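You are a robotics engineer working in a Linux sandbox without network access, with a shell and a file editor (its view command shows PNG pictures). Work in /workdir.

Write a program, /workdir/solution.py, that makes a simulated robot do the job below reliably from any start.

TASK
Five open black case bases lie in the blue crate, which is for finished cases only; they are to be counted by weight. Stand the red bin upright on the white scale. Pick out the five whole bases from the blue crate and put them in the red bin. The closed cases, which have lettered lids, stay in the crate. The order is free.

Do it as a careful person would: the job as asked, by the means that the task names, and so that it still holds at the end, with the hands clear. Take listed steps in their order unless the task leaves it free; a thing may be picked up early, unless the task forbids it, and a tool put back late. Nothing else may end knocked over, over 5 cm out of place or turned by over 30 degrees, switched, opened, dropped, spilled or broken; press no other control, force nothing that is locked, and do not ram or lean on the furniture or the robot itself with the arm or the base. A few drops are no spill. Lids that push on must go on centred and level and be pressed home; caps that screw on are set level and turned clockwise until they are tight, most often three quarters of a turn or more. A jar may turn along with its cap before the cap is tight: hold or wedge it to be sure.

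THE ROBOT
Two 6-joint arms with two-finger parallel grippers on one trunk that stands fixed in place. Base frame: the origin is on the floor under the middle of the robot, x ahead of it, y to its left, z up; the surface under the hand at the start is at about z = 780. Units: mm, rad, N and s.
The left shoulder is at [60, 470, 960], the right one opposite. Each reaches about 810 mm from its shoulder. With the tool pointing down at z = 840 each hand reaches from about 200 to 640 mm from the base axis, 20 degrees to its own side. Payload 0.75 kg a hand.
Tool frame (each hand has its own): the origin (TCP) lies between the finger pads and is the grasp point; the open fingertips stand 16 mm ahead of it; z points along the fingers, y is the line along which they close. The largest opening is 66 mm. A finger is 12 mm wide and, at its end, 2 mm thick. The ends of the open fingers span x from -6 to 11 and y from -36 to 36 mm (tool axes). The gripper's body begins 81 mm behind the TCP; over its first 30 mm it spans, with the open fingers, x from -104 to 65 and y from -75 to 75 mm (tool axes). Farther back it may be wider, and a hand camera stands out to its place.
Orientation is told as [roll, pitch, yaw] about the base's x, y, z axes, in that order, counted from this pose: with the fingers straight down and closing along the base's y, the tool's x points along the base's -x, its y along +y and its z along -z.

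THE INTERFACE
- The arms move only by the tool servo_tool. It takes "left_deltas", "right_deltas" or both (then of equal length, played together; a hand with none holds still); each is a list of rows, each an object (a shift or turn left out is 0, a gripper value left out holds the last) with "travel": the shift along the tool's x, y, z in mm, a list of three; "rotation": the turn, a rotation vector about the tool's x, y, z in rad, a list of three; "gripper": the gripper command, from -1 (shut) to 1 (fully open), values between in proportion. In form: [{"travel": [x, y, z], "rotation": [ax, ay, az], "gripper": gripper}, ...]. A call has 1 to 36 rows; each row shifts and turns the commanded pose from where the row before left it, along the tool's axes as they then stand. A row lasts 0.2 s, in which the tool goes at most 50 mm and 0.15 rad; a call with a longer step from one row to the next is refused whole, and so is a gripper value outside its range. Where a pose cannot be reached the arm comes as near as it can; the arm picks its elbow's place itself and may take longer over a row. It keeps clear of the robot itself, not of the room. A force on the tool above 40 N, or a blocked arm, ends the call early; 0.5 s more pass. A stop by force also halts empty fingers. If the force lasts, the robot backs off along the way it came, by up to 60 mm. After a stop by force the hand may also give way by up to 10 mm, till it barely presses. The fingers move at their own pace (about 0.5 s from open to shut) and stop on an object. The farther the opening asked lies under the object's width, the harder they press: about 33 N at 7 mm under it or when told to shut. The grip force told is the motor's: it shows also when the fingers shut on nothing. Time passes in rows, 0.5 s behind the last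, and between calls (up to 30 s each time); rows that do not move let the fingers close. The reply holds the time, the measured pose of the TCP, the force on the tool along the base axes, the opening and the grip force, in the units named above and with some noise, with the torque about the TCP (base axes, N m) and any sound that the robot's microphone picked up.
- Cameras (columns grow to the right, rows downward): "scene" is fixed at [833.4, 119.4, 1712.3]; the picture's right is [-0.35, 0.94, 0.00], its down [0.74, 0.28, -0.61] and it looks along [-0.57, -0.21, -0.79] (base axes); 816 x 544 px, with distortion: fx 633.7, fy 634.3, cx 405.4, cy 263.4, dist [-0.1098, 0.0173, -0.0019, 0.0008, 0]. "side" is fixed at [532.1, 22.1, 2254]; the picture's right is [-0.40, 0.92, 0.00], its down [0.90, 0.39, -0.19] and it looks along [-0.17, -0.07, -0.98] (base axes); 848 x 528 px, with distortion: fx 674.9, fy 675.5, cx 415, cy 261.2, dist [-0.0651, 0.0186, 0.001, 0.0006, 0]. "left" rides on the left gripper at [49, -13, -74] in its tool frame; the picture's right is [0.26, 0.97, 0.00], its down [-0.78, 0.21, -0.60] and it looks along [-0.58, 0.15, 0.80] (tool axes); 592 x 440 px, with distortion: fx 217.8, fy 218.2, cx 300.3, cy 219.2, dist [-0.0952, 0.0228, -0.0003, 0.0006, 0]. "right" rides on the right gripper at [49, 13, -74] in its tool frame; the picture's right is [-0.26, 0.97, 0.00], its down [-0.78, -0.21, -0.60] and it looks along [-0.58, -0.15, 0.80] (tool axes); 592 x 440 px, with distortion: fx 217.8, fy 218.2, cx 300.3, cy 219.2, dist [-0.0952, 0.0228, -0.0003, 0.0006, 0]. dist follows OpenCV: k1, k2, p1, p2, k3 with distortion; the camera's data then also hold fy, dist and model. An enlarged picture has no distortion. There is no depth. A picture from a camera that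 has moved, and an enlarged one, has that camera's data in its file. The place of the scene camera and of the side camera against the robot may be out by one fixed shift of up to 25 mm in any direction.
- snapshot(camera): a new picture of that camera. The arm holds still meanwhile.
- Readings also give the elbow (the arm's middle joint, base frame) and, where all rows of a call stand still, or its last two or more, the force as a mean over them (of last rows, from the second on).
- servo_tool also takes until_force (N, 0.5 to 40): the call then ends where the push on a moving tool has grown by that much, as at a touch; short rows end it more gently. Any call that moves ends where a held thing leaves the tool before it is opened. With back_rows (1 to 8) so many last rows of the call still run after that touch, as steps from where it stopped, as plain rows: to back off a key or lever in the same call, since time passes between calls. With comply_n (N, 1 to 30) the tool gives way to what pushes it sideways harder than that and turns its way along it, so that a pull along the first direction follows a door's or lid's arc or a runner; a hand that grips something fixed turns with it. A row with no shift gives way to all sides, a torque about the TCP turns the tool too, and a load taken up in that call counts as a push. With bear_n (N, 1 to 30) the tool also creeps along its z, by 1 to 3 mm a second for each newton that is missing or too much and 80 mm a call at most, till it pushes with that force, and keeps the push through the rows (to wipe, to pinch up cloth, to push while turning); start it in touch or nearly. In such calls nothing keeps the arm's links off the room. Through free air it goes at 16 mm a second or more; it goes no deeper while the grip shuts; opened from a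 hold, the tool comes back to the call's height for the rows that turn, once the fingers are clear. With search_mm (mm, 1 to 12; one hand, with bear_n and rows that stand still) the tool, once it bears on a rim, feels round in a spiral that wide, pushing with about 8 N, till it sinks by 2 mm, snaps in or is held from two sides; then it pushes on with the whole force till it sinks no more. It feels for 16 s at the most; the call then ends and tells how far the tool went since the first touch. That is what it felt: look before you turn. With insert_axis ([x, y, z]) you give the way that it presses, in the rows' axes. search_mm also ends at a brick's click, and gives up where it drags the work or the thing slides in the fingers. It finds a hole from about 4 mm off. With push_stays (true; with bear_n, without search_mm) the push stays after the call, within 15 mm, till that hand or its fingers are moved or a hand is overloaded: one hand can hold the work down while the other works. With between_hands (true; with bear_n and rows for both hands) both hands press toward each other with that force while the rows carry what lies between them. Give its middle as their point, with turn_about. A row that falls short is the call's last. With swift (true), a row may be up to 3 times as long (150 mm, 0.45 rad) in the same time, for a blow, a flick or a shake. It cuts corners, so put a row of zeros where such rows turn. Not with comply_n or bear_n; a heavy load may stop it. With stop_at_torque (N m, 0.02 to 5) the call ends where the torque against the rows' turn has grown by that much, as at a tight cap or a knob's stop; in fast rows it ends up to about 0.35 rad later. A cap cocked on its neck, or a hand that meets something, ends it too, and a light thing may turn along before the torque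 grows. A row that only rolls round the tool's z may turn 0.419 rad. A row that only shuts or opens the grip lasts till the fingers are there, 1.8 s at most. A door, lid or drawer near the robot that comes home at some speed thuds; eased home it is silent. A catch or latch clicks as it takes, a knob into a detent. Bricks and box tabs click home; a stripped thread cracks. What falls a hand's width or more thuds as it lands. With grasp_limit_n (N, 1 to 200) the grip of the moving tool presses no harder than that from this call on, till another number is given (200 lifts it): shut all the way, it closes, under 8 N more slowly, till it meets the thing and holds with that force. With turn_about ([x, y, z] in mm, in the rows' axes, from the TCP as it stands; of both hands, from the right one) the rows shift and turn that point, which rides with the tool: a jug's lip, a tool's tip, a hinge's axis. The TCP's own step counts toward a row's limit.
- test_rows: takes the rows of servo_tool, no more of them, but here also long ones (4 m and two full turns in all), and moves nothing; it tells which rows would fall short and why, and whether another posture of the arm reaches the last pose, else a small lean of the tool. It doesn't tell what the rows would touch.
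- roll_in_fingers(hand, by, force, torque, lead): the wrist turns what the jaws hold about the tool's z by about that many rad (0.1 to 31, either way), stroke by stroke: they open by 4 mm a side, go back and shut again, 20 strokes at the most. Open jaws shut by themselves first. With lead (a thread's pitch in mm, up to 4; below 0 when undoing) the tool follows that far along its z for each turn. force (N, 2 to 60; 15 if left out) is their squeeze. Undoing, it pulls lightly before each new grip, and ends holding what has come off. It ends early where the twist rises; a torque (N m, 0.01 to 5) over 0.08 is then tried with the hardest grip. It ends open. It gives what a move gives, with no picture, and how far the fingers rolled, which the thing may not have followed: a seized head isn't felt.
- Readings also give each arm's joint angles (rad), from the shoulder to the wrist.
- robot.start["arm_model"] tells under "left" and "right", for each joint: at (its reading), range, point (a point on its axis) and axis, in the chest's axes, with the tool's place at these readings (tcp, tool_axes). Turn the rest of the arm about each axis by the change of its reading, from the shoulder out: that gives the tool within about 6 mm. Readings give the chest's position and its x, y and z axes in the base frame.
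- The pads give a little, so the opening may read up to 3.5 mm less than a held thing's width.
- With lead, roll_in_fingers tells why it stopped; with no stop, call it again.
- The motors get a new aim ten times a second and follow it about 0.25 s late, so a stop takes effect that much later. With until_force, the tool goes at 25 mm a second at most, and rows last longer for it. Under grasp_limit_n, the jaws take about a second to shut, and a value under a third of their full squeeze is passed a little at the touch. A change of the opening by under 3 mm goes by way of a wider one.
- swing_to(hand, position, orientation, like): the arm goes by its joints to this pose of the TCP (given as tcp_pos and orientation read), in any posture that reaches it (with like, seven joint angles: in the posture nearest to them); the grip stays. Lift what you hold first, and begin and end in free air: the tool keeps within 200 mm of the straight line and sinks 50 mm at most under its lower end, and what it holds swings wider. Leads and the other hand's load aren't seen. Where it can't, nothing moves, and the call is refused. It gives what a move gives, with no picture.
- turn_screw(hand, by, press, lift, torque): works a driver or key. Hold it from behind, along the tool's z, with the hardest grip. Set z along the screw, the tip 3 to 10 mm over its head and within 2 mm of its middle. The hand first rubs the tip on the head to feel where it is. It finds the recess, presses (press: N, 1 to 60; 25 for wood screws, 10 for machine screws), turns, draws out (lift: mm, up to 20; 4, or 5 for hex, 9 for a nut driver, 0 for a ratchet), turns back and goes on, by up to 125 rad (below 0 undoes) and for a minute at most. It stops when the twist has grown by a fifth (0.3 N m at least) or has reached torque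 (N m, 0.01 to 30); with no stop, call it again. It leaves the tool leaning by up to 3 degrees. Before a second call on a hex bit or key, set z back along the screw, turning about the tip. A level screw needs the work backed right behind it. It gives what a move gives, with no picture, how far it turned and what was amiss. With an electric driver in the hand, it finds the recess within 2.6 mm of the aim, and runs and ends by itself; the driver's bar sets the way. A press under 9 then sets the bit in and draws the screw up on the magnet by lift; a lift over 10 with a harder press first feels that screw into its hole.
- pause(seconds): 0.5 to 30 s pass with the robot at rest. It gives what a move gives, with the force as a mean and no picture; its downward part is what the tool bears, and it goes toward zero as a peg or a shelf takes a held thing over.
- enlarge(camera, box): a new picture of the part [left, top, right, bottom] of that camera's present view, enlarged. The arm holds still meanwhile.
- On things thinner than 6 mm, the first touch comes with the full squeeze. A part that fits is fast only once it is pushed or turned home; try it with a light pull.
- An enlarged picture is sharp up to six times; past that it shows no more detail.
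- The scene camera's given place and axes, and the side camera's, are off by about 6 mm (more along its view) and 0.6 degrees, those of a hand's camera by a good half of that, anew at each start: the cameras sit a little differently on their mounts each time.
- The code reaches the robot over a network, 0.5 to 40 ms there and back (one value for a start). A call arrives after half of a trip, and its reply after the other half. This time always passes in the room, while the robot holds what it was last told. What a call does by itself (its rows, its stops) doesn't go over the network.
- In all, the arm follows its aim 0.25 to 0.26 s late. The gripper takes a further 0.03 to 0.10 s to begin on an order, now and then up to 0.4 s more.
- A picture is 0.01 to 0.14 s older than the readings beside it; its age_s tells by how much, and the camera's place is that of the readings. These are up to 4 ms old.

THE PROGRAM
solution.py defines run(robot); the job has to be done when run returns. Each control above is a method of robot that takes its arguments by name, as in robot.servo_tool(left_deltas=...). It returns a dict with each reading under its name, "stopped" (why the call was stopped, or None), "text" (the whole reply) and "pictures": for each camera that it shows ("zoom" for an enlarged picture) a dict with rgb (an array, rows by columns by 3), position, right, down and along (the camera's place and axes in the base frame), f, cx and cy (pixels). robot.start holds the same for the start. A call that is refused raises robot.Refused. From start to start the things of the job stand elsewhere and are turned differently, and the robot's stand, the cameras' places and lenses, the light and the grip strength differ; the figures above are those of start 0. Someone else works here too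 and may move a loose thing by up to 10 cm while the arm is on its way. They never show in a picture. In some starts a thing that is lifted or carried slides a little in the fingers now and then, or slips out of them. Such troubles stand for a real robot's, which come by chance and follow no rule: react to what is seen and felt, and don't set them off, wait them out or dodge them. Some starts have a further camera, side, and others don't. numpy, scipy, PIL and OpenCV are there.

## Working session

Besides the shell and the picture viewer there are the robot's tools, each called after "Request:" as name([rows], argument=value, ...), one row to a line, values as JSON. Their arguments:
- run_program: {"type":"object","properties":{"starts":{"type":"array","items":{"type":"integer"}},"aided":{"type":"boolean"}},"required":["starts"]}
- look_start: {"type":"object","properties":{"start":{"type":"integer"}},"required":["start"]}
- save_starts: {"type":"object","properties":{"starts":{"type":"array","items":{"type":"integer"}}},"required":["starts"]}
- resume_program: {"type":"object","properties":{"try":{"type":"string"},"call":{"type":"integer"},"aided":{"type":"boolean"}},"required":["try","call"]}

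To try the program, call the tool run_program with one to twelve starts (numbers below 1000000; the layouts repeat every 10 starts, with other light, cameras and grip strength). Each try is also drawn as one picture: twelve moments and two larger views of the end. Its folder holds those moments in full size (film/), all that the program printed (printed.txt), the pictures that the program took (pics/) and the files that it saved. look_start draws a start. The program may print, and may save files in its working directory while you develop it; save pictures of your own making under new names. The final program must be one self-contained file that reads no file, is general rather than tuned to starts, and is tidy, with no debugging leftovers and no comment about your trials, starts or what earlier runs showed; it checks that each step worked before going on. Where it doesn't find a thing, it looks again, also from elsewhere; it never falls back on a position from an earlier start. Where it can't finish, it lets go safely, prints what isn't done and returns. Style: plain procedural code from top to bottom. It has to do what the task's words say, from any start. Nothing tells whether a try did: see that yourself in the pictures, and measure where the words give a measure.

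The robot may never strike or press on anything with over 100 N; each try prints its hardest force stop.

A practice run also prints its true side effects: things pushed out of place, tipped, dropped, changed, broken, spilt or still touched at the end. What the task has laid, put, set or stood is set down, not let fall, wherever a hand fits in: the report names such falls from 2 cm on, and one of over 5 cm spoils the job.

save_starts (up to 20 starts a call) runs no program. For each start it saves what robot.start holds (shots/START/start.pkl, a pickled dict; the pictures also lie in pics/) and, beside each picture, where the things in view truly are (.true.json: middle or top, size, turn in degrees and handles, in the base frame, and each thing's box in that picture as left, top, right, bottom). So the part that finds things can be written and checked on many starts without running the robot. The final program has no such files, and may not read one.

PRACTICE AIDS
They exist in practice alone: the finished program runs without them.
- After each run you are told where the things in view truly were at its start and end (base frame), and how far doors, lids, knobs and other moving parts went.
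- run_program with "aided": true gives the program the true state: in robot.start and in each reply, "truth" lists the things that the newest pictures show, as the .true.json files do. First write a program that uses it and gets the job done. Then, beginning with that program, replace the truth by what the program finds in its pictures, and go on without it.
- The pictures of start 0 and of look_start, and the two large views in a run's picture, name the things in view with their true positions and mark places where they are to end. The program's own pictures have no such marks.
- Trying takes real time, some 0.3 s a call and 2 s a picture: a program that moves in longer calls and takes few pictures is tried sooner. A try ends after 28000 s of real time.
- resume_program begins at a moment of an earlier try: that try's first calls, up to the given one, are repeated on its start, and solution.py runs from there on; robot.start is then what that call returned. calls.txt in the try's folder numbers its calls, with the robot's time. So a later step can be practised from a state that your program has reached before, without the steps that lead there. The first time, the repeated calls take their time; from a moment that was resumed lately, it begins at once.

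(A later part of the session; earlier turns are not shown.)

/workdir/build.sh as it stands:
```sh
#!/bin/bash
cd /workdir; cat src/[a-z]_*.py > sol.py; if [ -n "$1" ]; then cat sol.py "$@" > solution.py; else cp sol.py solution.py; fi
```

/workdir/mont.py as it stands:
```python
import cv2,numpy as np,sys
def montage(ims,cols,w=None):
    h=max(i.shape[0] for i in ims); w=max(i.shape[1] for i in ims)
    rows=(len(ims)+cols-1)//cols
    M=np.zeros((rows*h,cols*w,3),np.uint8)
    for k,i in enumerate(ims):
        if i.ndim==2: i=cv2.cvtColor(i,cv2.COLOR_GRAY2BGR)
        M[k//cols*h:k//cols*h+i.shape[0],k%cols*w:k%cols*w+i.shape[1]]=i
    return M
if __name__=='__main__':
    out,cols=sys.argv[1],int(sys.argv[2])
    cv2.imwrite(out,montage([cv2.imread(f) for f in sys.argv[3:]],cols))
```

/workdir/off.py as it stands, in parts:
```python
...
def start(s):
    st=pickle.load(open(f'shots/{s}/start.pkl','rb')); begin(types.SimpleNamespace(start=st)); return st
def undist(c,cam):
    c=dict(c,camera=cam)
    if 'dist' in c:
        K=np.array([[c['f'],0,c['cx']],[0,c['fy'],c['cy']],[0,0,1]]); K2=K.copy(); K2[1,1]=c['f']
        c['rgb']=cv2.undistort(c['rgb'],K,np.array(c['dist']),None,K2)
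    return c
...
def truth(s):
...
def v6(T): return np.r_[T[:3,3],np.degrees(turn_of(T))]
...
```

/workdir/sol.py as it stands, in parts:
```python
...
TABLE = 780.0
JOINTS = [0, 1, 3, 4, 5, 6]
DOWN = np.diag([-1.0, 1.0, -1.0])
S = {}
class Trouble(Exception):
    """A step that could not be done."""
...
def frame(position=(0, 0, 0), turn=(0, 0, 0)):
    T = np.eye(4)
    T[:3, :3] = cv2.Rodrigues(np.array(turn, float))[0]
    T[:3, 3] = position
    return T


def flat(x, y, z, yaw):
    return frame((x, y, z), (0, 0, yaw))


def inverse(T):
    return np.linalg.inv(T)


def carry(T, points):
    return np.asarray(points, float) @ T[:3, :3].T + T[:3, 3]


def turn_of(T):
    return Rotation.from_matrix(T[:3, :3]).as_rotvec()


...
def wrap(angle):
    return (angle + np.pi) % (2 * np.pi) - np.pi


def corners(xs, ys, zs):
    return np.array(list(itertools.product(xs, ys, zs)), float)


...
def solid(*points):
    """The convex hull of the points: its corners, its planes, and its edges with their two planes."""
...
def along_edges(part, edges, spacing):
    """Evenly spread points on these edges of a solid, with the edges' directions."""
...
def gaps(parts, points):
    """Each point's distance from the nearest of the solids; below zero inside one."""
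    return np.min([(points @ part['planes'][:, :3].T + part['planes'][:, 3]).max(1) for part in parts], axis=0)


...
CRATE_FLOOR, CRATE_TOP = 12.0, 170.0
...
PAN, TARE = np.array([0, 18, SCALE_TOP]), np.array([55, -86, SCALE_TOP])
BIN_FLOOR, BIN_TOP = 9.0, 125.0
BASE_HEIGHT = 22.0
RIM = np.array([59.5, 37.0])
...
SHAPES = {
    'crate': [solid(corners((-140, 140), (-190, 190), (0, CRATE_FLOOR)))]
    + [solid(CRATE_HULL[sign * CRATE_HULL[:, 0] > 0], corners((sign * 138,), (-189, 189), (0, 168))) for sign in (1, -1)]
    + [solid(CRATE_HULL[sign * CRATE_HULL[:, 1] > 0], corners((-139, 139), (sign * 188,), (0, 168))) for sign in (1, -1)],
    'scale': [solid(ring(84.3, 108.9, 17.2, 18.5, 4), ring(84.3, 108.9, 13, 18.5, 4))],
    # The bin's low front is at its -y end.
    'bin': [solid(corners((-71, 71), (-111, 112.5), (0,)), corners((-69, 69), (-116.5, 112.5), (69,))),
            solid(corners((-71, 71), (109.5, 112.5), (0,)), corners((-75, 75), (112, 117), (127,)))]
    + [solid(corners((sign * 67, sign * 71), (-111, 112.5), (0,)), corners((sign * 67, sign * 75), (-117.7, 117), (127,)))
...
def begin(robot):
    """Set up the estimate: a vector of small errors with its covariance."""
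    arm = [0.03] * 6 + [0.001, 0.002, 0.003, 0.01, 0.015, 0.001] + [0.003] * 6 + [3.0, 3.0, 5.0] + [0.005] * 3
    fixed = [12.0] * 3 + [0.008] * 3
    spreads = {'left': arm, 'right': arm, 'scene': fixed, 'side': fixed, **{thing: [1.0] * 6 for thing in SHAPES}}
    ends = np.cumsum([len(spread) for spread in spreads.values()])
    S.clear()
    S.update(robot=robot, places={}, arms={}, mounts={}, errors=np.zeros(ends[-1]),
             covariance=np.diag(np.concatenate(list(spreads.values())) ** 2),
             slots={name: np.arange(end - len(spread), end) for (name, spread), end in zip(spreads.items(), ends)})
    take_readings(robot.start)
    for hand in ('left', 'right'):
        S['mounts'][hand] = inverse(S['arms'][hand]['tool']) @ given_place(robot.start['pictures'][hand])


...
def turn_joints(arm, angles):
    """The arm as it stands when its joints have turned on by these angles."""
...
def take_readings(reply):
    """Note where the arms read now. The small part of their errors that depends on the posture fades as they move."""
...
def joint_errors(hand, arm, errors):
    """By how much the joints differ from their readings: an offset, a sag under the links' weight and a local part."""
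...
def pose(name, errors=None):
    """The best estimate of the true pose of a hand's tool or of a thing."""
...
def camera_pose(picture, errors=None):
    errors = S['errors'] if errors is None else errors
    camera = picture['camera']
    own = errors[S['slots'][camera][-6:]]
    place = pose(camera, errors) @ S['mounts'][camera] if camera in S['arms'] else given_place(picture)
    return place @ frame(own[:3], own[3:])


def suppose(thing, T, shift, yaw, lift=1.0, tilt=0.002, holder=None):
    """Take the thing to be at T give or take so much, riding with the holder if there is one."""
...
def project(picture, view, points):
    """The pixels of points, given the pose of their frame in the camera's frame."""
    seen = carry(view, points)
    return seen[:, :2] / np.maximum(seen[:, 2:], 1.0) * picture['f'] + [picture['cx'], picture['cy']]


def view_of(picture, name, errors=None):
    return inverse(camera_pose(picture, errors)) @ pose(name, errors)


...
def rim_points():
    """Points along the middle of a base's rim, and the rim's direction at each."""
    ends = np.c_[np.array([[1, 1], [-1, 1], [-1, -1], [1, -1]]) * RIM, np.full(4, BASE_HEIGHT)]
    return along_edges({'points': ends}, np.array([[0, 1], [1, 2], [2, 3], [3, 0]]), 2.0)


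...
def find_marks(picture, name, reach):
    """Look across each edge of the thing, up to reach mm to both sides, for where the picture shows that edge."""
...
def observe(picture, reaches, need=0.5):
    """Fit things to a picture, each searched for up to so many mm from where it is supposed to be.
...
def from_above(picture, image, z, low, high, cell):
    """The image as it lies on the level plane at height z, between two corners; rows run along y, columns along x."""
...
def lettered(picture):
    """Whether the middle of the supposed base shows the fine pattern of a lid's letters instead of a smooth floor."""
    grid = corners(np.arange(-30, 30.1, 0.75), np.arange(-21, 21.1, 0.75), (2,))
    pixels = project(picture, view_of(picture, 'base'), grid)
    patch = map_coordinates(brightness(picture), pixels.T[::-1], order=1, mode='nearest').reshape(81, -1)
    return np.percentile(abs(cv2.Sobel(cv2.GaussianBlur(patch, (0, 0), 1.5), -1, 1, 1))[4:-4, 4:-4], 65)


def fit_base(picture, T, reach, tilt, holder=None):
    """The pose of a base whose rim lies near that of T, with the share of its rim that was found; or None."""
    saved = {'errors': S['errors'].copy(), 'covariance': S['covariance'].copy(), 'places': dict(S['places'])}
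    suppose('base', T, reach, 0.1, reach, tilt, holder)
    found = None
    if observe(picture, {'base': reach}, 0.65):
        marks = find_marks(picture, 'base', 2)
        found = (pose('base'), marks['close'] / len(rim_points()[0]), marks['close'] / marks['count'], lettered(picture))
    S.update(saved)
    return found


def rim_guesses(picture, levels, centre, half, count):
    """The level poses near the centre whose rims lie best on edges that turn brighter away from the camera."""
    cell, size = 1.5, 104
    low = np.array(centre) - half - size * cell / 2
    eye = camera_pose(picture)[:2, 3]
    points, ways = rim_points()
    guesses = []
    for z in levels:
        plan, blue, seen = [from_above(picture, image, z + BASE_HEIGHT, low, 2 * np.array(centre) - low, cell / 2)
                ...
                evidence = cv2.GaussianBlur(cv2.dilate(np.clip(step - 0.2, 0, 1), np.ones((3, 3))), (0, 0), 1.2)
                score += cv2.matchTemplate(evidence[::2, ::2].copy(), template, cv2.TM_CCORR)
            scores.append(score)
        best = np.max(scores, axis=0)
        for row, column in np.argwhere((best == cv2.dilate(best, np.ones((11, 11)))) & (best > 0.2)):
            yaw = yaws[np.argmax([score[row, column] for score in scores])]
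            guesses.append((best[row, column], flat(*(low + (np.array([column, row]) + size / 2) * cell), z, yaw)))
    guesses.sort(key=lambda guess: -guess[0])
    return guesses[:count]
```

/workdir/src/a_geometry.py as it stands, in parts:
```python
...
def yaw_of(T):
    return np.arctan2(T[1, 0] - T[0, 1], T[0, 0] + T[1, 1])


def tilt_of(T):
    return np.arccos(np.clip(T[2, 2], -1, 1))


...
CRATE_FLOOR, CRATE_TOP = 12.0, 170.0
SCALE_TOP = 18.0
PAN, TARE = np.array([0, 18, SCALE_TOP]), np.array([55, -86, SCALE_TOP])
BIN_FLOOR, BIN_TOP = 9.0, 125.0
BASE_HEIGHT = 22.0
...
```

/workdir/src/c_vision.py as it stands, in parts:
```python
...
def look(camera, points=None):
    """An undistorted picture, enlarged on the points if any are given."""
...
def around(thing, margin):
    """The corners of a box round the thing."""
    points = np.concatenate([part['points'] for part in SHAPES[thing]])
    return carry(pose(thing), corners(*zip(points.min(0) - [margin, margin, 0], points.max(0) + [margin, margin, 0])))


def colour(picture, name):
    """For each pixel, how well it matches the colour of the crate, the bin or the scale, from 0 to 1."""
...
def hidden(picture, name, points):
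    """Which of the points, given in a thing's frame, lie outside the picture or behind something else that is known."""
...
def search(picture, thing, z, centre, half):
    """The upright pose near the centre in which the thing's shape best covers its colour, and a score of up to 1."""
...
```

```bash
cd /workdir
cat > t6.py <<'E'
from off import *
ims=[]
for s in (0,10,4,3):
    st=start(s); tr=truth(s); pic=undist(st['pictures']['side'],'side')
    for th in ('crate','scale','bin'): suppose(th,tr[th],.3,0.001)
    observe(pic,{'crate':35,'scale':35,'bin':35})
    im=np.dstack([from_above(pic,pic['rgb'][...,k],795,(100,-700),(700,100),1.25) for k in (2,1,0)])
    im=(255*(im/255)**.6).astype(np.uint8).copy()
    for x in range(200,700,100): cv2.line(im,(int((x-100)/1.25),0),(int((x-100)/1.25),640),(0,255,0)); cv2.putText(im,str(x),(int((x-100)/1.25),12),0,.4,(0,255,255))
    for y in range(-600,100,100): cv2.putText(im,str(y),(0,int((y+700)/1.25)),0,.4,(0,255,255))
    cv2.circle(im,(int(240/1.25),int(400/1.25)),int(139/1.25),(255,255,0))
    ims.append(im)
cv2.imwrite('v/a.png',montage(ims,4))
E
python3 t6.py
```

```text
(no output)
```

View /workdir/v/a.png

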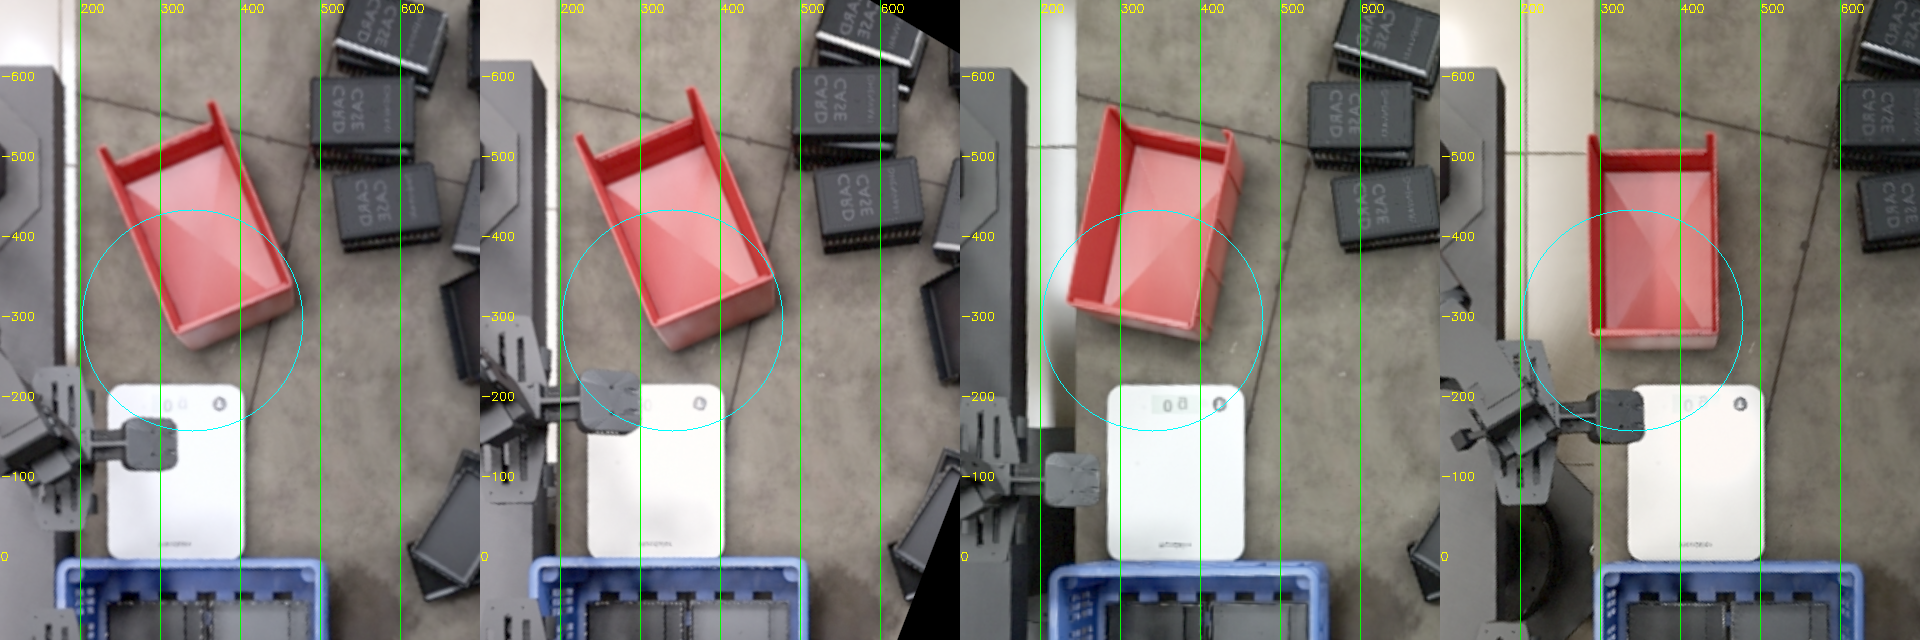

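```bash
cd /workdir && python3 - <<'E'
p='src/a_geometry.py'; s=open(p).read()
s=s.replace("""    'bin': [solid(corners((-71, 71), (-111, 112.5), (0,)), corners((-69, 69), (-116.5, 112.5), (69,))),
""","""    'bin': [solid(corners((-71, 71), (-111, 112.5), (0, 6))),
            solid(corners((-71, 71), (-111, -108), (0,)), corners((-69, 69), (-116.5, -113.5), (69,))),
""")
open(p,'w').write(s)
p='src/d_bases.py'; s=open(p).read()
s=s.replace("[4:-4, 4:-4], 65)","[4:-4, 4:-4], 65) > 0.018")
i=s.index("def fit_base"); j=s.index("def rim_guesses")
s=s[:i]+'''def fit_base(picture, T, reach, tilt, holder=None):
    """Fit a base that lies near T. Tells its pose, how well its rim shows and whether it is a lettered lid; or None."""
    saved = {'errors': S['errors'].copy(), 'covariance': S['covariance'].copy(), 'places': dict(S['places'])}
    suppose('base', T, reach, 0.1, reach, tilt, holder)
    found = None
    if observe(picture, {'base': reach}, 0.75):
        marks = find_marks(picture, 'base', 2)
        found = {'pose': pose('base'), 'lid': lettered(picture),
                 'score': (marks['close'] - 2 * (marks['count'] - marks['close'])) / len(rim_points()[0])}
    S.update(saved)
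    return found


'''+s[j:]
s=s.replace("    return guesses[:count]","    return [T for _, T in guesses[:count]]")
open(p,'w').write(s)
E
cat > src/e_moves.py <<'E'
# ---------------------------------------------------------------- moving

def tool_pose(position, yaw, lean=(0, 0)):
    """The fingers point down, turned by yaw, with the hand's top leaning toward +x and +y by the two angles."""
    T = frame(position, (-lean[1], lean[0], 0)) @ flat(0, 0, 0, yaw)
    T[:3, :3] = T[:3, :3] @ DOWN
    return T


def shifted(T, shift):
    return frame(shift) @ T


def stretch(hand, T):
    """The way from the shoulder to the wrist when the tool is at T."""
    return T[..., :3, 3] - 200 * T[..., :3, 2] - S['arms'][hand]['points'][1]


def tool_values(hand, T):
    """Position, yaw and lean of a tool pose, with the yaw counted within the range of the wrist's roll; and that roll."""
    lean = -T[:2, 2] / np.sinc(np.arccos(np.clip(-T[2, 2], -1, 1)) / np.pi)
    heading = np.arctan2(*stretch(hand, T)[1::-1])
    roll = wrap(-turn_of(inverse(tool_pose(T[:3, 3], 0, lean)) @ T)[2] - heading)
    return np.r_[T[:3, 3], heading + roll, lean], roll


def within_reach(hand, T):
    """The pose, leaning toward the shoulder as far as the arm needs to reach it."""
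    for _ in range(40):
        way = stretch(hand, T)
        if np.linalg.norm(way) < REACH:
            break
        axis = np.cross(way, T[:3, 2])
        T = frame(T[:3, 3], -0.02 * axis / np.linalg.norm(axis)) @ shifted(T, -T[:3, 3])
    return T


def posture_for(hand, T, arm):
    """The readings at which the tool is truly at T, from those of a posture nearby."""
    for _ in range(4):
        true = turn_joints(arm, joint_errors(hand, arm, S['errors']))
        miss = np.r_[T[:3, 3] - true['tool'][:3, 3], 200 * turn_of(T @ inverse(true['tool']))]
        slopes = np.c_[np.cross(true['axes'], true['tool'][:3, 3] - true['points']), 200 * true['axes']]
        step = np.linalg.solve(slopes @ slopes.T + 50 * np.eye(6), slopes @ miss)
        step[2] = max(step[2], 0.28 - arm['angles'][2])
        arm = turn_joints(arm, step)
    return arm


def servo(hand, rows, **limits):
    for first in range(0, len(rows), 36):
        take_readings(S['robot'].servo_tool(**{hand + '_deltas': rows[first:first + 36]}, **limits))
        if S['reply']['stopped']:
            raise Trouble(f"the {hand} arm stopped: {S['reply']['stopped']}")


def move(hand, T, step=30.0, pivot=(0, 0, 0), **limits):
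    """Move the tool to T by so many mm a row; the pivot, a point in the tool frame, goes straight."""
    ends = np.array([tool_values(hand, end)[0] for end in (pose(hand), T)])
    ends[:, :3] = carry(pose(hand), pivot), carry(T, pivot)
    change = ends[1] - ends[0]
    count = int((np.linalg.norm(change[:3]) + (250 + np.linalg.norm(pivot)) * np.linalg.norm(change[3:])) / step) + 1
    arm, rows = S['arms'][hand], []
    for values in np.linspace(*ends, count + 1)[1:]:
        following = posture_for(hand, tool_pose(values[:3], values[3], values[4:]) @ frame(np.negative(pivot)), arm)
        delta = inverse(arm['tool']) @ following['tool']
        rows.append({'travel': delta[:3, 3].tolist(), 'rotation': turn_of(delta).tolist()})
        arm = following
    servo(hand, rows, **limits)


def off_by(hand, T):
    """How far the tool is from T, with a turn counted 80 mm out."""
    delta = inverse(T) @ pose(hand)
    return np.hypot(np.linalg.norm(delta[:3, 3]), 80 * np.linalg.norm(turn_of(delta)))


def settle(hand, T, step=12.0, tolerance=1.8, **options):
    """Move to T, then take up what the soft joints leave over."""
    for _ in range(4):
        move(hand, T, step, **options)
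        if off_by(hand, T) < tolerance:
            return
    if off_by(hand, T) > 8:
        raise Trouble(f'the {hand} hand does not get to its place')


def set_opening(hand, opening):
    servo(hand, [{'gripper': opening / 33 - 1}] * 4)


def rise(hand, z):
    """Go straight up to the height z if the tool is lower."""
    if pose(hand)[2, 3] < z - 5:
        move(hand, within_reach(hand, shifted(pose(hand), (0, 0, z - pose(hand)[2, 3]))), 20)


def travel(hand, position, yaw, lean=(0, 0)):
    """Go to a pose above all things."""
    rise(hand, TABLE + 220)
    move(hand, within_reach(hand, tool_pose(position, yaw, lean)))


E
cat > src/f_plan.py <<'E'
# ---------------------------------------------------------------- choosing grasps and ways into the bin

def edge_cloud(parts):
    return np.concatenate([np.r_[part['points'], along_edges(part, part['edges'], 8.0)[0]] for part in parts])


FINGER = np.r_[corners((-2.2, 7.8), (0, 2), (16,)), corners((-30, 36), (7, 42), (-81,))] + [0, PINCH_OPENING / 2, 0]
FINGER_CLOUD = edge_cloud([solid(FINGER), solid(FINGER * [1, -1, 1])])
BODY_CLOUD = edge_cloud([
    solid(corners((-28, 28), (-75, 75), (-81, -115))),
    solid(corners((-104,), (-21, 21), (-96, -135)), corners((-63,), (-21, 21), (-113, -135))),
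    solid(corners((-63, -28), (-21, 21), (-113, -135))),
    solid(corners((28, 65), (-27, 3), (-70, -105))),
    solid(corners((-32, 32), (-32, 32), (-115, -200)))])
BASE_CLOUD = edge_cloud(SHAPES['base'])
BASE_ENDS = [solid(corners((sign * 37, sign * 60), (-36, 36), (0, BASE_HEIGHT))) for sign in (1, -1)]
BIN_WALLS = ([solid(corners((sign * 66, sign * 100), (-117, 117), (0,)), corners((sign * 72, sign * 100), (-117, 117), (BIN_TOP,)))
              for sign in (1, -1)]
             + [solid(corners((sign * 61, sign * 100), (-120, -110), (0, BIN_TOP))) for sign in (1, -1)]
             + [solid(corners((-75, 75), (-135, -108), (0,)), corners((-75, 75), (-135, -113), (70,))),
                solid(corners((-75, 75), (108, 140), (0, BIN_TOP)))])
CRATE_WALLS = ([solid(corners((sign * 138, sign * 152), (-201, 201), (0, CRATE_TOP))) for sign in (1, -1)]
               + [solid(corners((-152, 152), (sign * 188, sign * 201), (0, CRATE_TOP))) for sign in (1, -1)])


def crowding(T, cloud, obstacles, wanted):
    """A cost that grows as the cloud, placed at T, comes nearer to the obstacles than is wanted."""
    least = min(gaps(parts, carry(inverse(place) @ T, cloud)).min() for place, parts in obstacles)
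    return 10 * max(0.0, 1 - least / wanted) ** 2


def straining(T):
    """A cost that grows as the left arm nears the end of its reach or of its wrist's roll."""
    return (max(0.0, np.linalg.norm(stretch('left', T)) - REACH + 5) / 5) ** 2 + 200 * max(0.0, abs(tool_values('left', T)[1]) - 2.85)


def pinch(side, offset, lean):
    """A tool pose in a base's frame. The fingers straddle the base's -y wall, offset along it and leaning in its plane.

    With side 1 the base extends along the tool's +y, with side -1 along its -y."""
    T = tool_pose((0, -RIM[1], 0), 0 if side > 0 else np.pi, (-side * lean, 0))
    return shifted(T, (side * offset, 0, PINCH_HEIGHT) - (carry(T, (2.8, 0, 16)) - T[:3, 3]))


def pose_over(goal, grasp, height):
    """The best tool pose that holds the base so high over its goal, and its cost; the base is tilted only as far as needed."""
    obstacles = [(pose('bin'), BIN_WALLS), (pose('crate'), CRATE_WALLS)]
    hand_cloud = np.r_[FINGER_CLOUD, BODY_CLOUD]

    def poses(values):
        base = frame(goal[:3, 3], np.r_[values[:2] / 100, 0]) @ shifted(goal, -goal[:3, 3])
        lowest = carry(base, SHAPES['base'][0]['points'])[:, 2].min()
        base = shifted(base, (*values[2:], goal[2, 3] + height - lowest))
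        return base, base @ grasp

    def cost(values):
        base, tool = poses(values)
        freedom = 1 + height / 15
        return (crowding(tool, hand_cloud, obstacles, 10) + crowding(base, BASE_CLOUD, obstacles, min(4 + height / 25, 10)) + straining(tool)
                + (values ** 2 @ [1 / 30, 1 / 60, 1 / 3, 1 / 3]) / freedom ** 2)

    best = minimize(cost, np.zeros(4), method='Nelder-Mead',
                    options={'initial_simplex': np.r_[np.zeros((1, 4)), np.diag([-8, -8, 3, -3])], 'xatol': 0.5, 'fatol': 0.02, 'maxfev': 160})
    return poses(best.x)[1], best.fun


def turned_for(goal, grasp):
    """The goal or the goal turned half round, whichever keeps the hand's long side away from the crate."""
    options = [goal, goal @ flat(0, 0, 0, np.pi)]
    return max(options, key=lambda option: (option @ grasp)[:2, 0] @ (pose('crate') - goal)[:2, 3])


def choose_grasp(bases, lids, goal):
    """The base to take next, turned so that its -y wall is the one to pinch, and the grasp."""
    options = []
    for side, offset, lean in itertools.product((1, -1), (-24, -12, 0, 12, 20, 27), (0, 0.14, 0.26, 0.38)):
        grasp = pinch(side, offset, lean)
        own = crowding(grasp, FINGER_CLOUD, [(np.eye(4), BASE_ENDS)], 5) + (offset / 40) ** 2 + lean
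        picks = []
        for base, turn in itertools.product(bases, (0, np.pi)):
            others = [(other, SHAPES['base']) for other in bases + lids if other is not base]
            obstacles = [(pose('crate'), CRATE_WALLS)] + others + [(shifted(T, (0, 0, -20)), parts) for T, parts in others]
            T = base @ flat(0, 0, 0, turn)
            buried = any(other[2, 3] > T[2, 3] + 12 and gaps(parts, carry(inverse(other) @ shifted(T, (0, 0, 24)), BASE_CLOUD)).min() < -4
                         for other, parts in others)
            picks.append((crowding(T @ grasp, BODY_CLOUD, obstacles, 12) + crowding(T @ grasp, FINGER_CLOUD, obstacles, 8)
                          + straining(T @ grasp) + 20 * buried, T, base))
        cost, T, base = min(picks, key=lambda pick: pick[0])
        options.append((own + cost, T, base, grasp))
    best = (np.inf,)
    for cost, T, base, grasp in sorted(options, key=lambda option: option[0]):
        for height in (0, 40, 90):
            if cost < best[0]:
                cost += pose_over(turned_for(goal, grasp), grasp, height)[1] * (1 if height == 0 else 0.5)
        if cost < best[0]:
            best = (cost, T, base, grasp)
    return best


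E
python3 - <<'E'
p='/workdir/src/a_geometry.py'; s=open(p).read()
s=s.replace("JOINTS = [0","REACH = 588.0\nPINCH_OPENING, PINCH_HEIGHT = 20.0, 7.0\nJOINTS = [0")
open(p,'w').write(s)
E
cat src/[a-z]_*.py > sol.py
cat > t7.py <<'E'
from off import *
import sys,time
def gp(grasp):
    v=tool_values('left',grasp)[0]; return 'side',1 if abs(wrap(v[3]))<1 else -1,'tip',carry(grasp,(2.8,0,16))[0].round(),'lean',np.degrees(v[4]).round()
for s in map(int,sys.argv[1:]):
    st=start(s); tr=truth(s)
    for th in ('crate','scale'): suppose(th,tr[th],.3,0.001)
    pan=carry(tr['scale'],PAN); off=np.clip((np.linalg.norm((pan-[60,470,0])[:2])-600)*.4,0,25)
    suppose('bin',flat(pan[0]-off,pan[1]+5,798,-np.pi/2),1,.01)
    bases=list(tr['bases']); lids=[tr['crate']@flat(56,114,41,0)]
    for lv in range(5):
        goal=pose('bin')@flat(0,-35,BIN_FLOOR+22*lv,0); t=time.time()
        cost,T,base,grasp=choose_grasp(bases,lids,goal)
        print(s,lv,(base-tr['crate'])[:2,3],'cost %.1f'%cost,gp(grasp),'yaw',np.degrees(tool_values('left',T@grasp)[0][3]).round(),'t %.0f'%(time.time()-t))
        g=turned_for(goal,grasp); o=''
        for h in (0,20,45,75,110,160):
            if goal[2,3]+h>985: break
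            P,c=pose_over(g,grasp,h); B=P@inverse(grasp); obst=[(pose('bin'),BIN_WALLS),(pose('crate'),CRATE_WALLS)]
            cl=[min(gaps(parts,carry(inverse(pl)@X,C)).min() for pl,parts in obst) for X,C in((P,np.r_[FINGER_CLOUD,BODY_CLOUD]),(B,BASE_CLOUD))]
            d=v6(B@inverse(g)); o+=f'   h{h}: tilt {d[3]:.0f},{d[4]:.0f} sh {(B-g)[0,3]:.0f},{(B-g)[1,3]:.0f} cl {cl[0]:.0f},{cl[1]:.0f} r {np.linalg.norm(stretch("left",P)):.0f}'
        print(o)
        bases=[b for b in bases if b is not base]
E
time OMP_NUM_THREADS=1 python3 t7.py 3 0
```

```text
3 0 [66. 11.] cost 6.3 ('side', 1, 'tip', np.float64(27.0), 'lean', np.float64(-15.0)) yaw 3.0 t 12
   h0: tilt -2,-1 sh 1,-0 cl 4,4 r 588   h20: tilt -3,-2 sh -1,-0 cl 7,5 r 586   h45: tilt -6,-1 sh -0,-1 cl 9,6 r 583   h75: tilt -6,-4 sh -0,-0 cl 19,8 r 583   h110: tilt -7,-7 sh -0,1 cl 31,9 r 583   h160: tilt -12,-9 sh -0,1 cl 65,23 r 583
3 1 [-68. 108.] cost 5.2 ('side', 1, 'tip', np.float64(27.0), 'lean', np.float64(-15.0)) yaw 3.0 t 10
   h0: tilt -2,-2 sh 0,-0 cl 7,5 r 587   h20: tilt -5,-1 sh 0,0 cl 9,6 r 584   h45: tilt -5,-5 sh -0,0 cl 19,7 r 583   h75: tilt -6,-7 sh -0,1 cl 25,9 r 583   h110: tilt -9,-8 sh -1,1 cl 36,16 r 583
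3 2 [-70.   9.] cost 8.2 ('side', 1, 'tip', np.float64(27.0), 'lean', np.float64(-15.0)) yaw -0.0 t 11
   h0: tilt -4,-2 sh 0,0 cl 9,6 r 586   h20: tilt -5,-4 sh -0,0 cl 17,7 r 584   h45: tilt -6,-6 sh -0,1 cl 22,8 r 583   h75: tilt -8,-8 sh -0,1 cl 31,10 r 583   h110: tilt -10,-11 sh -0,1 cl 57,23 r 583
3 3 [ -65. -110.] cost 3.1 ('side', 1, 'tip', np.float64(-12.0), 'lean', np.float64(-15.0)) yaw -180.0 t 8
   h0: tilt 4,-1 sh -0,0 cl 7,7 r 585   h20: tilt 0,0 sh 0,0 cl 17,8 r 578   h45: tilt -0,-1 sh 0,0 cl 28,9 r 583   h75: tilt -2,-3 sh -0,0 cl 41,23 r 583   h110: tilt -5,-5 sh -0,0 cl 58,33 r 583
3 4 [  65. -110.] cost 1.5 ('side', -1, 'tip', np.float64(12.0), 'lean', np.float64(22.0)) yaw -0.0 t 4
   h0: tilt -2,-2 sh -0,0 cl 10,8 r 585   h20: tilt -3,-4 sh -0,0 cl 26,9 r 584   h45: tilt -5,-5 sh -0,0 cl 37,17 r 583   h75: tilt -7,-8 sh -0,1 cl 54,24 r 583
0 0 [  65. -110.] cost 1.1 ('side', 1, 'tip', np.float64(20.0), 'lean', np.float64(-8.0)) yaw -180.0 t 9
   h0: tilt -1,3 sh 0,-0 cl 9,4 r 583   h20: tilt -1,-0 sh 0,-0 cl 11,5 r 583   h45: tilt -2,-1 sh 0,0 cl 12,6 r 583   h75: tilt -3,-2 sh -0,0 cl 27,7 r 583   h110: tilt -5,-4 sh -0,1 cl 36,9 r 583   h160: tilt -10,-7 sh -0,1 cl 62,23 r 583
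0 1 [66. 11.] cost 0.6 ('side', 1, 'tip', np.float64(20.0), 'lean', np.float64(-8.0)) yaw -177.0 t 7
   h0: tilt -1,-0 sh 0,0 cl 11,5 r 583   h20: tilt -1,-1 sh 0,-0 cl 10,6 r 583   h45: tilt -3,-2 sh -0,0 cl 26,7 r 583   h75: tilt -4,-3 sh -0,0 cl 35,8 r 583   h110: tilt -8,-3 sh -1,1 cl 38,16 r 583
0 2 [-70.   9.] cost 1.2 ('side', 1, 'tip', np.float64(20.0), 'lean', np.float64(-8.0)) yaw 0.0 t 5
   h0: tilt -1,-1 sh -0,0 cl 11,6 r 584   h20: tilt -2,-2 sh -0,0 cl 25,7 r 583   h45: tilt -4,-2 sh -1,0 cl 29,8 r 583   h75: tilt -6,-4 sh -0,1 cl 37,10 r 583   h110: tilt -9,-6 sh -0,1 cl 56,23 r 583
0 3 [-68. 108.] cost 1.3 ('side', 1, 'tip', np.float64(20.0), 'lean', np.float64(-8.0)) yaw 3.0 t 5
   h0: tilt -2,-1 sh -0,0 cl 26,7 r 585   h20: tilt -4,-2 sh -0,0 cl 27,8 r 584   h45: tilt -5,-4 sh -0,0 cl 36,9 r 583   h75: tilt -8,-5 sh -0,1 cl 43,23 r 583   h110: tilt -11,-9 sh -0,1 cl 80,33 r 583
0 4 [ -65. -110.] cost 0.4 ('side', 1, 'tip', np.float64(0.0), 'lean', np.float64(-22.0)) yaw -180.0 t 3
   h0: tilt 0,0 sh -0,-0 cl 10,8 r 534   h20: tilt 0,0 sh 0,0 cl 29,9 r 538   h45: tilt 0,0 sh 0,0 cl 42,17 r 546   h75: tilt 0,0 sh 0,0 cl 55,24 r 557
real	1m23.152s
user	1m17.565s
sys	0m0.153s
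```

```bash
cd /workdir && python3 - <<'E'
p='src/e_moves.py'; s=open(p).read()
i=s.index("def within_reach"); j=s.index("def posture_for")
s=s[:i]+'''def within_reach(hand, T, ahead=0.0):
    """The pose, leaning toward the shoulder as far as the arm needs to reach it, about a point so far ahead of the TCP."""
    pivot = carry(T, (0, 0, ahead))
    for _ in range(60):
        way = stretch(hand, T)
        if np.linalg.norm(way) < REACH - 5:
            break
        axis = np.cross(way, T[:3, 2])
        T = frame(pivot, -0.01 * axis / np.linalg.norm(axis)) @ shifted(T, -pivot)
    return T


'''+s[j:]
i=s.index("def travel")
s=s[:i]+'''def aim(hand, target, distance, yaw, lean=(0, 0)):
    """Point the fingers at the target from so far away, going there above all things."""
    T = within_reach(hand, tool_pose(target, yaw, lean) @ frame((0, 0, -distance)), distance)
    rise(hand, SAFE)
    if T[2, 3] < SAFE:
        move(hand, within_reach(hand, shifted(T, (0, 0, SAFE - T[2, 3]))))
    move(hand, T)


def park(hand):
    """Take the hand out of the way and out of the cameras' sight of the work."""
    aim(hand, (230, np.copysign(290, S['arms'][hand]['points'][1, 1]), TABLE + 320), 0, 0)


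'''
open(p,'w').write(s)
p='src/a_geometry.py'; s=open(p).read()
s=s.replace("REACH = 588.0\n","SAFE = TABLE + 215\nREACH = 588.0\n")
open(p,'w').write(s)
E
cat > src/g_task.py <<'E'
# ---------------------------------------------------------------- finding things

def fixed_cameras():
    return [camera for camera in ('scene', 'side') if camera in S['robot'].start['pictures']]


def loosen(thing, shift, holder=None):
    """Allow that the thing has shifted by about so much since it was last seen."""
    T = pose(thing)
    suppose(thing, T if holder else flat(*T[:3, 3], yaw_of(T)), shift, shift / 80, shift if holder else 2, 0.08 if holder else 0.01, holder)


def confirm(thing, reach):
    """Whether a fixed camera shows the thing within so many mm of where it is supposed to be."""
    return any([observe(look(camera, around(thing, 50)), {thing: reach}, 0.4) for camera in fixed_cameras()])


def find_in(picture, thing, centre, half):
    """Search one picture for a thing that stands upright on the table, or for the bin on the scale."""
    S['places'].pop(thing, None)
    T, score = search(picture, thing, TABLE, centre, np.array(half))
    if thing == 'bin' and (abs(carry(inverse(pose('scale')), T[:3, 3])[:2]) < (85, 110)).all():
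        T, score = search(picture, thing, TABLE + SCALE_TOP, T[:2, 3], np.array([40, 40]))
    suppose(thing, T, 30, 0.1)
    if score > 0.1 and observe(picture, {thing: 15}, 0.4):
        return True
    del S['places'][thing]
    return False


def find(thing):
    """Find a thing anywhere on the table: with the fixed cameras, else with a hand's camera from above."""
    for camera in fixed_cameras():
        if find_in(look(camera), thing, (400, 0), (220, 620)):
            return
    for hand, y in (('right', -350), ('right', -100), ('left', 200)):
        aim(hand, (380, y, TABLE), 380, 0)
        found = find_in(look(hand), thing, (400, y), (220, 250))
        park(hand)
        if found:
            return
    raise Trouble(f'the {thing} is not found')


def sight(hand, reach, things=('crate', 'scale', 'bin')):
    """Correct the estimate by a picture of the hand's camera."""
    return observe(look(hand), {thing: reach for thing in things if thing in S['places']})


def sight_fingers(hand):
    """Learn from the open fingertips how the hand's camera sits on the hand."""
    return observe(look(hand, carry(pose(hand), corners((-22, 22), (-48, 48), (8,)))), {hand: 8}, 0.8)


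def survey_scale():
    """Look at the scale with the right hand's camera, and tell its ends apart by the dark tare button."""
    aim('right', pose('scale')[:3, 3] - (20, 60, 0), 320, np.pi / 2)
    sight('right', 45)
    sight_fingers('right')
    aim('right', pose('scale')[:3, 3] - (0, 60, 0), 300, 0)
    picture = look('right')
    if 'scale' not in observe(picture, {'crate': 25, 'scale': 25, 'bin': 25}):
        find('scale')
    sight_fingers('right')
    spot = TARE + corners(range(-9, 10, 3), range(-9, 10, 3), (0,))
    shades = []
    for points in (spot, spot * [-1, -1, 1]):
        pixels = project(picture, view_of(picture, 'scale'), points[~hidden(picture, 'scale', points)])
        shades.append(map_coordinates(colour(picture, 'scale'), pixels.T[::-1], order=1).sum() + len(points) - len(pixels))
    if shades[1] < shades[0]:
        suppose('scale', pose('scale') @ flat(0, 0, 0, np.pi), 1.5, 0.005)


def overlap(T, other):
    """The share of a base's outline that lies within another's, seen from above."""
    points = carry(inverse(other) @ T, rim_points()[0] * [0.9, 0.85, 1])
    return (abs(points[:, :2]) < RIM).all(1).mean()


def survey_crate():
    """The poses of the open bases and of the closed cases that show in the crate, from four views."""
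    sightings = []
    for view, (x, lean, yaw) in enumerate(((-60, -0.15, 0), (60, 0.15, 0), (60, -0.15, np.pi), (-60, 0.15, np.pi))):
        middle = pose('crate')[:3, 3] + (0, 0, CRATE_FLOOR + BASE_HEIGHT)
        aim('left', middle + (x, 0, 0), 290, yaw, (0, lean))
        if 'crate' not in sight('left', 30):
            find('crate')
            sight('left', 45)
        picture = look('left', middle + corners((x - 85, x + 85), (-180, 180), (0,)))
        for T in rim_guesses(picture, TABLE + CRATE_FLOOR + np.array([0, 24, 42]), middle[:2], np.array([110, 160]), 16):
            found = fit_base(picture, T, 5, 0.1)
            if found and (abs(carry(inverse(pose('crate')), found['pose'][:3, 3])[:2]) < (115, 165)).all():
                sightings.append({**found, 'view': view})
    for one in sightings:
        alike = [other for other in sightings if np.linalg.norm((one['pose'] - other['pose'])[:3, 3]) < 9
                 and abs(one['pose'][:3, 0] @ other['pose'][:3, 0]) > 0.99]
        one['total'] = one['score'] + sum(max([0] + [other['score'] for other in alike if other['view'] == view]) for view in range(4))
    kept = []
    for one in sorted(sightings, key=lambda one: -one['total']):
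        if one['total'] > 1.2 and all(overlap(one['pose'], other['pose']) < 0.15 for other in kept):
            kept.append(one)
    return [one['pose'] for one in kept if not one['lid']], [one['pose'] for one in kept if one['lid']]


# ---------------------------------------------------------------- the bin

def bin_goal():
    """On the pan, beside the crate, its low front toward the robot, and as much nearer as the left arm needs."""
    pan = carry(pose('scale'), PAN)
    distance = np.linalg.norm((pan - S['arms']['left']['points'][1])[:2])
    yaw = wrap(2 * yaw_of(pose('scale'))) / 2 - np.pi / 2
    gap = -carry(inverse(pose('crate')), pan)[1] - 200 - 75
    return flat(*pan, yaw) @ frame((-np.clip(gap - 13, -6, 6), -np.clip(0.4 * (distance - 600), 0, 25), 0))


def bin_on_scale():
    T = inverse(bin_goal()) @ pose('bin')
    return abs(T[0, 3]) < 8 and abs(T[1, 3]) < 14 and abs(T[2, 3]) < 8 and abs(yaw_of(T)) < 0.06 and tilt_of(T) < 0.05


def bin_grasp():
    """The tool's pose in the bin's frame: on the side wall that ends up away from the crate, within the wrist's range."""
    options = [tool_pose((71, 8, BIN_TOP - 16), yaw) for yaw in (np.pi / 2, -np.pi / 2)]

    def cost(grasp):
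        rolls = np.array([tool_values('right', T @ grasp)[1] for T in (pose('bin'), bin_goal())])
        return abs(rolls[1] - rolls[0]) + 20 * max(0, abs(rolls).max() - 2.6)
    return min(options, key=cost)


def grip_bin():
    """Find the bin from close by and pinch its wall."""
    set_opening('right', 66)
    aim('right', pose('bin')[:3, 3], 340, tool_values('right', pose('bin') @ bin_grasp())[0][3])
    if not find_in(look('right'), 'bin', pose('bin')[:2, 3], (130, 130)):
        raise Trouble('the bin does not show under the hand')
    grasp = bin_grasp()
    aim('right', (pose('bin') @ grasp)[:3, 3], 110, tool_values('right', pose('bin') @ grasp)[0][3])
    sight('right', 10)
    settle('right', shifted(pose('bin') @ grasp, (0, 0, 48)), 20, 3)
    loosen('bin', 3)
    if not sight('right', 10, ['bin']) and not confirm('bin', 8):
        raise Trouble('the bin has been moved')
    set_opening('right', 40)
    settle('right', pose('bin') @ grasp, 8, 2.5, until_force=25)
    set_opening('right', 0)
    loosen('bin', 4, 'right')


def carry_bin(T, step):
    """Bring the held bin to T, and see that it is still in the hand."""
    held = S['places']['bin'][1] @ inverse(S['places']['bin'][1]) @ inverse(pose('right')) @ pose('bin')
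    settle('right', T @ inverse(held), step, 4, pivot=held[:3, 3])
    take_readings(S['robot'].pause(seconds=0.5))
    loosen('bin', 3, 'right')
    if not confirm('bin', 14):
        raise Trouble('the bin is not in the hand')


def stand_bin():
    """Carry the bin onto the scale, just above the table, turning it where there is room."""
    grip_bin()
    goal = bin_goal()
    height = goal[2, 3] + 20
    start = pose('bin')
    carry_bin(flat(*start[:2, 3], height, yaw_of(start)), 10)
    if abs(wrap(yaw_of(start) - yaw_of(goal))) > 0.3:
        room = (max(345, goal[0, 3] + 30), goal[1, 3] - 210, height)
        carry_bin(flat(*room, yaw_of(start)), 18)
        carry_bin(flat(*room, yaw_of(goal)), 30)
    carry_bin(bin_goal() @ frame((25, 0, 20)), 18)
    carry_bin(bin_goal() @ frame((0, 0, 12)), 10)
    held = inverse(pose('right')) @ pose('bin')
    settle('right', bin_goal() @ frame((0, 0, 8)) @ inverse(held), 6)
    move('right', bin_goal() @ frame((0, 0, -3)) @ inverse(held), 4)


def let_go_of_bin():
    """Set the bin down if it is still held, open the fingers and go up."""
    if S['places'].get('bin', (None,))[0]:
        loosen('bin', 8)
    set_opening('right', 30)
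    rise('right', SAFE)


def place_bin():
    for _ in range(5):
        try:
            if 'bin' in S['places']:
                loosen('bin', 4)
            if 'bin' not in S['places'] or not confirm('bin', 12):
                find('bin')
            if bin_on_scale():
                park('right')
                return
            stand_bin()
        except Trouble as trouble:
            print('again:', trouble)
        let_go_of_bin()
        park('right')
    raise Trouble('the bin does not stand on the scale')


# ---------------------------------------------------------------- the bases

def look_into_bin(level):
    """Measure the bin with the left hand's camera, and the base that should lie on top in it. Returns the next base's goal."""
    set_opening('left', 66)
    aim('left', carry(pose('bin'), (0, STACK, BIN_FLOOR + 40)), 200, yaw_of(pose('bin')), (0, 0.05))
    loosen('bin', 4)
    if 'bin' not in sight('left', 15):
        raise Trouble('the bin is not where it was')
    goal = pose('bin') @ flat(0, STACK, BIN_FLOOR + level * BASE_HEIGHT, 0)
    if level:
        top = shifted(goal, (0, 0, -BASE_HEIGHT))
        found = fit_base(look('left', carry(top, corners((-85, 85), (-65, 65), (20,)))), top, 8, 0.1)
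    return goal


def grip_base(base, grasp):
    """Find the base from close by, pinch its wall and lift it clear of its neighbours."""
    values = tool_values('left', base @ grasp)[0]
    aim('left', carry(base, (0, -15, BASE_HEIGHT)), 135, values[3], values[4:])
    sight('left', 8, ['crate'])
    found = fit_base(look('left', carry(base, corners((-85, 85), (-65, 65), (20,)))), base, 8, 0.04)
    if not found or found['lid']:
        raise Trouble('the base is not where it was')
    suppose('base', found['pose'], 1.5, 0.015, 1.5, 0.015)
    set_opening('left', PINCH_OPENING)
    move('left', within_reach('left', shifted(pose('base') @ grasp, (0, 0, 80))), 15)
    settle('left', shifted(pose('base') @ grasp, (0, 0, 28)), 10)
    if not observe(look('left'), {'base': 5}, 0.6):
        raise Trouble('the base has been moved')
    settle('left', shifted(pose('base') @ grasp, (0, 0, 22)), 6)
    settle('left', pose('base') @ grasp, 6, 2.5)
    set_opening('left', 0)
    loosen('base', 2, 'left')
    move('left', shifted(pose('left'), (0, 0, 55)), 8)


def check_hold():
    """See that the base is in the fingers, and how it hangs there. Returns the tool's pose in the base's frame."""
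    loosen('base', 2, 'left')
    if not observe(look('left'), {'base': 7}, 0.6):
        raise Trouble('the base is not in the hand')
    return inverse(pose('base')) @ pose('left')


def move_base(base, grasp, goal):
    """Take one base out of the crate and set it down at its goal in the bin."""
    grip_base(base, grasp)
    grasp = check_hold()
    inward = 0.3 * (pose('crate') - pose('base'))[:3, 3] * (1, 1, 0)
    move('left', within_reach('left', shifted(pose('left'), inward + (0, 0, TABLE + CRATE_TOP + 25 - pose('base')[2, 3]))), 15)
    goal = turned_for(goal, grasp)
    top = TABLE + CRATE_TOP + 18 - goal[2, 3]
    over_bin = pose_over(goal, grasp, top)[0]
    move('left', shifted(over_bin, (0, 170, 10)), 25)
    move('left', over_bin, 20)
    grasp = check_hold()
    way = [pose_over(goal, grasp, height)[0] for height in (top, 110, 70, 35, 12, -1) if height <= top]
    for T in way:
        settle('left', T, 8, 2.5)
    set_opening('left', PINCH_OPENING)
    del S['places']['base']
    for T in way[-3::-1]:
        move('left', T, 12)


def run(robot):
    begin(robot)
    park('left')
    park('right')
    for thing in ('crate', 'scale', 'bin'):
        find(thing)
    survey_scale()
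    place_bin()
    aim('left', pose('crate')[:3, 3] - (30, 70, 0), 310, -np.pi / 2)
    sight('left', 45)
    sight_fingers('left')
    bases, lids = survey_crate()
    for level in range(5):
        goal = look_into_bin(level)
        cost, T, base, grasp = choose_grasp(bases, lids, goal)
        move_base(T, grasp, goal)
        bases = [other for other in bases if other is not base]
    look_into_bin(5)
    park('left')
E
sed -i 's/^BIN_FLOOR, BIN_TOP = 9.0, 125.0/BIN_FLOOR, BIN_TOP, STACK = 9.0, 125.0, -35.0/' src/a_geometry.py
sed -i "s/    held = S\['places'\]\['bin'\]\[1\] @ inverse(S\['places'\]\['bin'\]\[1\]) @ inverse(pose('right')) @ pose('bin')/    held = inverse(pose('right')) @ pose('bin')/" src/g_task.py
cat > dbg.py <<'E'


# ---- practice logging
import pickle, traceback, inspect
np.set_printoptions(precision=1, suppress=True, linewidth=200)
G = {'n': 0, 'depth': 0, 'truth': []}
def v6(T): return np.r_[T[:3, 3], np.degrees(turn_of(T))]
def who(): return '<'.join(f.function for f in inspect.stack()[2:6] if not f.function.startswith(('_', 'w_', '<')))[:40]
def log(*a): print('%5.0f' % S['reply']['clock'], *a)
def wrapf(name):
    def deco(f):
        old = globals()[name]; globals()[name] = lambda *a, **k: f(old, *a, **k)
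    return deco
def annotate(pic, names, extra=()):
    im = (255 * (pic['rgb'][..., ::-1] / 255.) ** 0.7).astype(np.uint8).copy()
    for n in names:
        P = (rim_line if n == 'base' else outline)(pic, n)[0]; h = hidden(pic, n, P)
        for u, hh in zip(project(pic, view_of(pic, n), P), h):
            if abs(u).max() < 5000: cv2.circle(im, (int(round(u[0])), int(round(u[1]))), 1, (0, 128, 255) if hh else (0, 255, 0), -1)
    for T in extra:
        for u in project(pic, inverse(camera_pose(pic)) @ T, rim_points()[0]):
            if abs(u).max() < 5000: cv2.circle(im, (int(round(u[0])), int(round(u[1]))), 1, (255, 0, 255), -1)
    cv2.putText(im, str(pic['n']), (5, 20), 0, .7, (0, 255, 255), 2)
    cv2.imwrite('o%03d.jpg' % pic['n'], im)
@wrapf('look')
def w_look(old, *a, **k):
    p = old(*a, **k); G['n'] += 1; p['n'] = G['n']
    st = {k: v for k, v in S.items() if k not in ('robot', 'reply')}; st['reply'] = {k: v for k, v in S['reply'].items() if k not in ('pictures',)}
    pickle.dump((p, st, G['truth']), open('p%03d.pkl' % p['n'], 'wb')); return p
@wrapf('observe')
def w_observe(old, pic, reaches, *a, **k):
    if G['depth']: return old(pic, reaches, *a, **k)
    c = pic['camera']; rel = lambda n: view_of(pic, n) if c not in S['arms'] or n == c else inverse(pose(c)) @ pose(n)
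    before = {n: rel(n) for n in reaches}; G['depth'] += 1
    r = old(pic, reaches, *a, **k); G['depth'] -= 1
    o = ''
    for n in reaches:
        m = find_marks(pic, n, 2)
        o += f" | {n}{'' if n in r else ' NO'} {m['close']}/{m['count']}"
        if n in r: o += f" d{v6(inverse(before[n]) @ rel(n))}" if n != c else f" mount {S['errors'][S['slots'][c][-6:-3]]}"
        if n in r and n in ('bin', 'base'): o += f" at{v6(pose(n))}"
    log('pic', pic['n'], c, who(), o); annotate(pic, reaches); return r
@wrapf('fit_base')
def w_fit(old, pic, T, *a, **k):
    G['depth'] += 1; r = old(pic, T, *a, **k); G['depth'] -= 1
    if 'survey' not in who(): log('pic', pic['n'], 'fit_base', who(), r and (v6(inverse(T) @ r['pose']), v6(r['pose']), round(r['score'], 2), r['lid'])); annotate(pic, [], [r['pose'] if r else T])
    elif r: pic.setdefault('found', []).append(r['pose']); annotate(pic, [], pic['found'])
    return r
@wrapf('move')
def w_move(old, hand, T, *a, **k):
    d0 = np.linalg.norm((pose(hand) - T)[:3, 3])
    try: old(hand, T, *a, **k)
    finally:
        e = v6(pose(hand) @ inverse(T)); e[:3] = (pose(hand) - T)[:3, 3]
        log('mv', hand[0], who(), T[:3, 3].round(), 'd%.0f' % d0, 'err', e, 'F', np.round(S['reply'][hand + '_contact_force']), 'q3 %.2f' % S['arms'][hand]['angles'][2])
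@wrapf('set_opening')
def w_open(old, hand, w):
    old(hand, w); log('open', hand, w, S['reply'][hand + '_grip_width'], S['reply'][hand + '_grasp_force'])
@wrapf('take_readings')
def w_read(old, r):
    old(r)
    if 'heard' in r.get('text', '') or 'sound' in r.get('text', ''): log('SOUND', [l for l in r['text'].split('\n') if 'sound' in l or 'heard' in l])
@wrapf('survey_crate')
def w_survey(old, *a):
    r = old(*a)
    for k, L in zip(('base', 'lid'), r):
        for T in L: log('survey', k, v6(inverse(pose('crate')) @ T))
    return r
@wrapf('choose_grasp')
def w_choose(old, *a):
    r = old(*a); log('CHOOSE %.1f' % r[0], v6(inverse(pose('crate')) @ r[1]), 'grasp', carry(r[3], (2.8, 0, 16)), np.degrees(tool_values('left', r[3])[0][3:])); return r
@wrapf('run')
def w_run(old, robot):
    try: old(robot)
    except Exception: print(traceback.format_exc())
E
./build.sh dbg.py && python3 -c "import solution"
```

```text
(no output)
```

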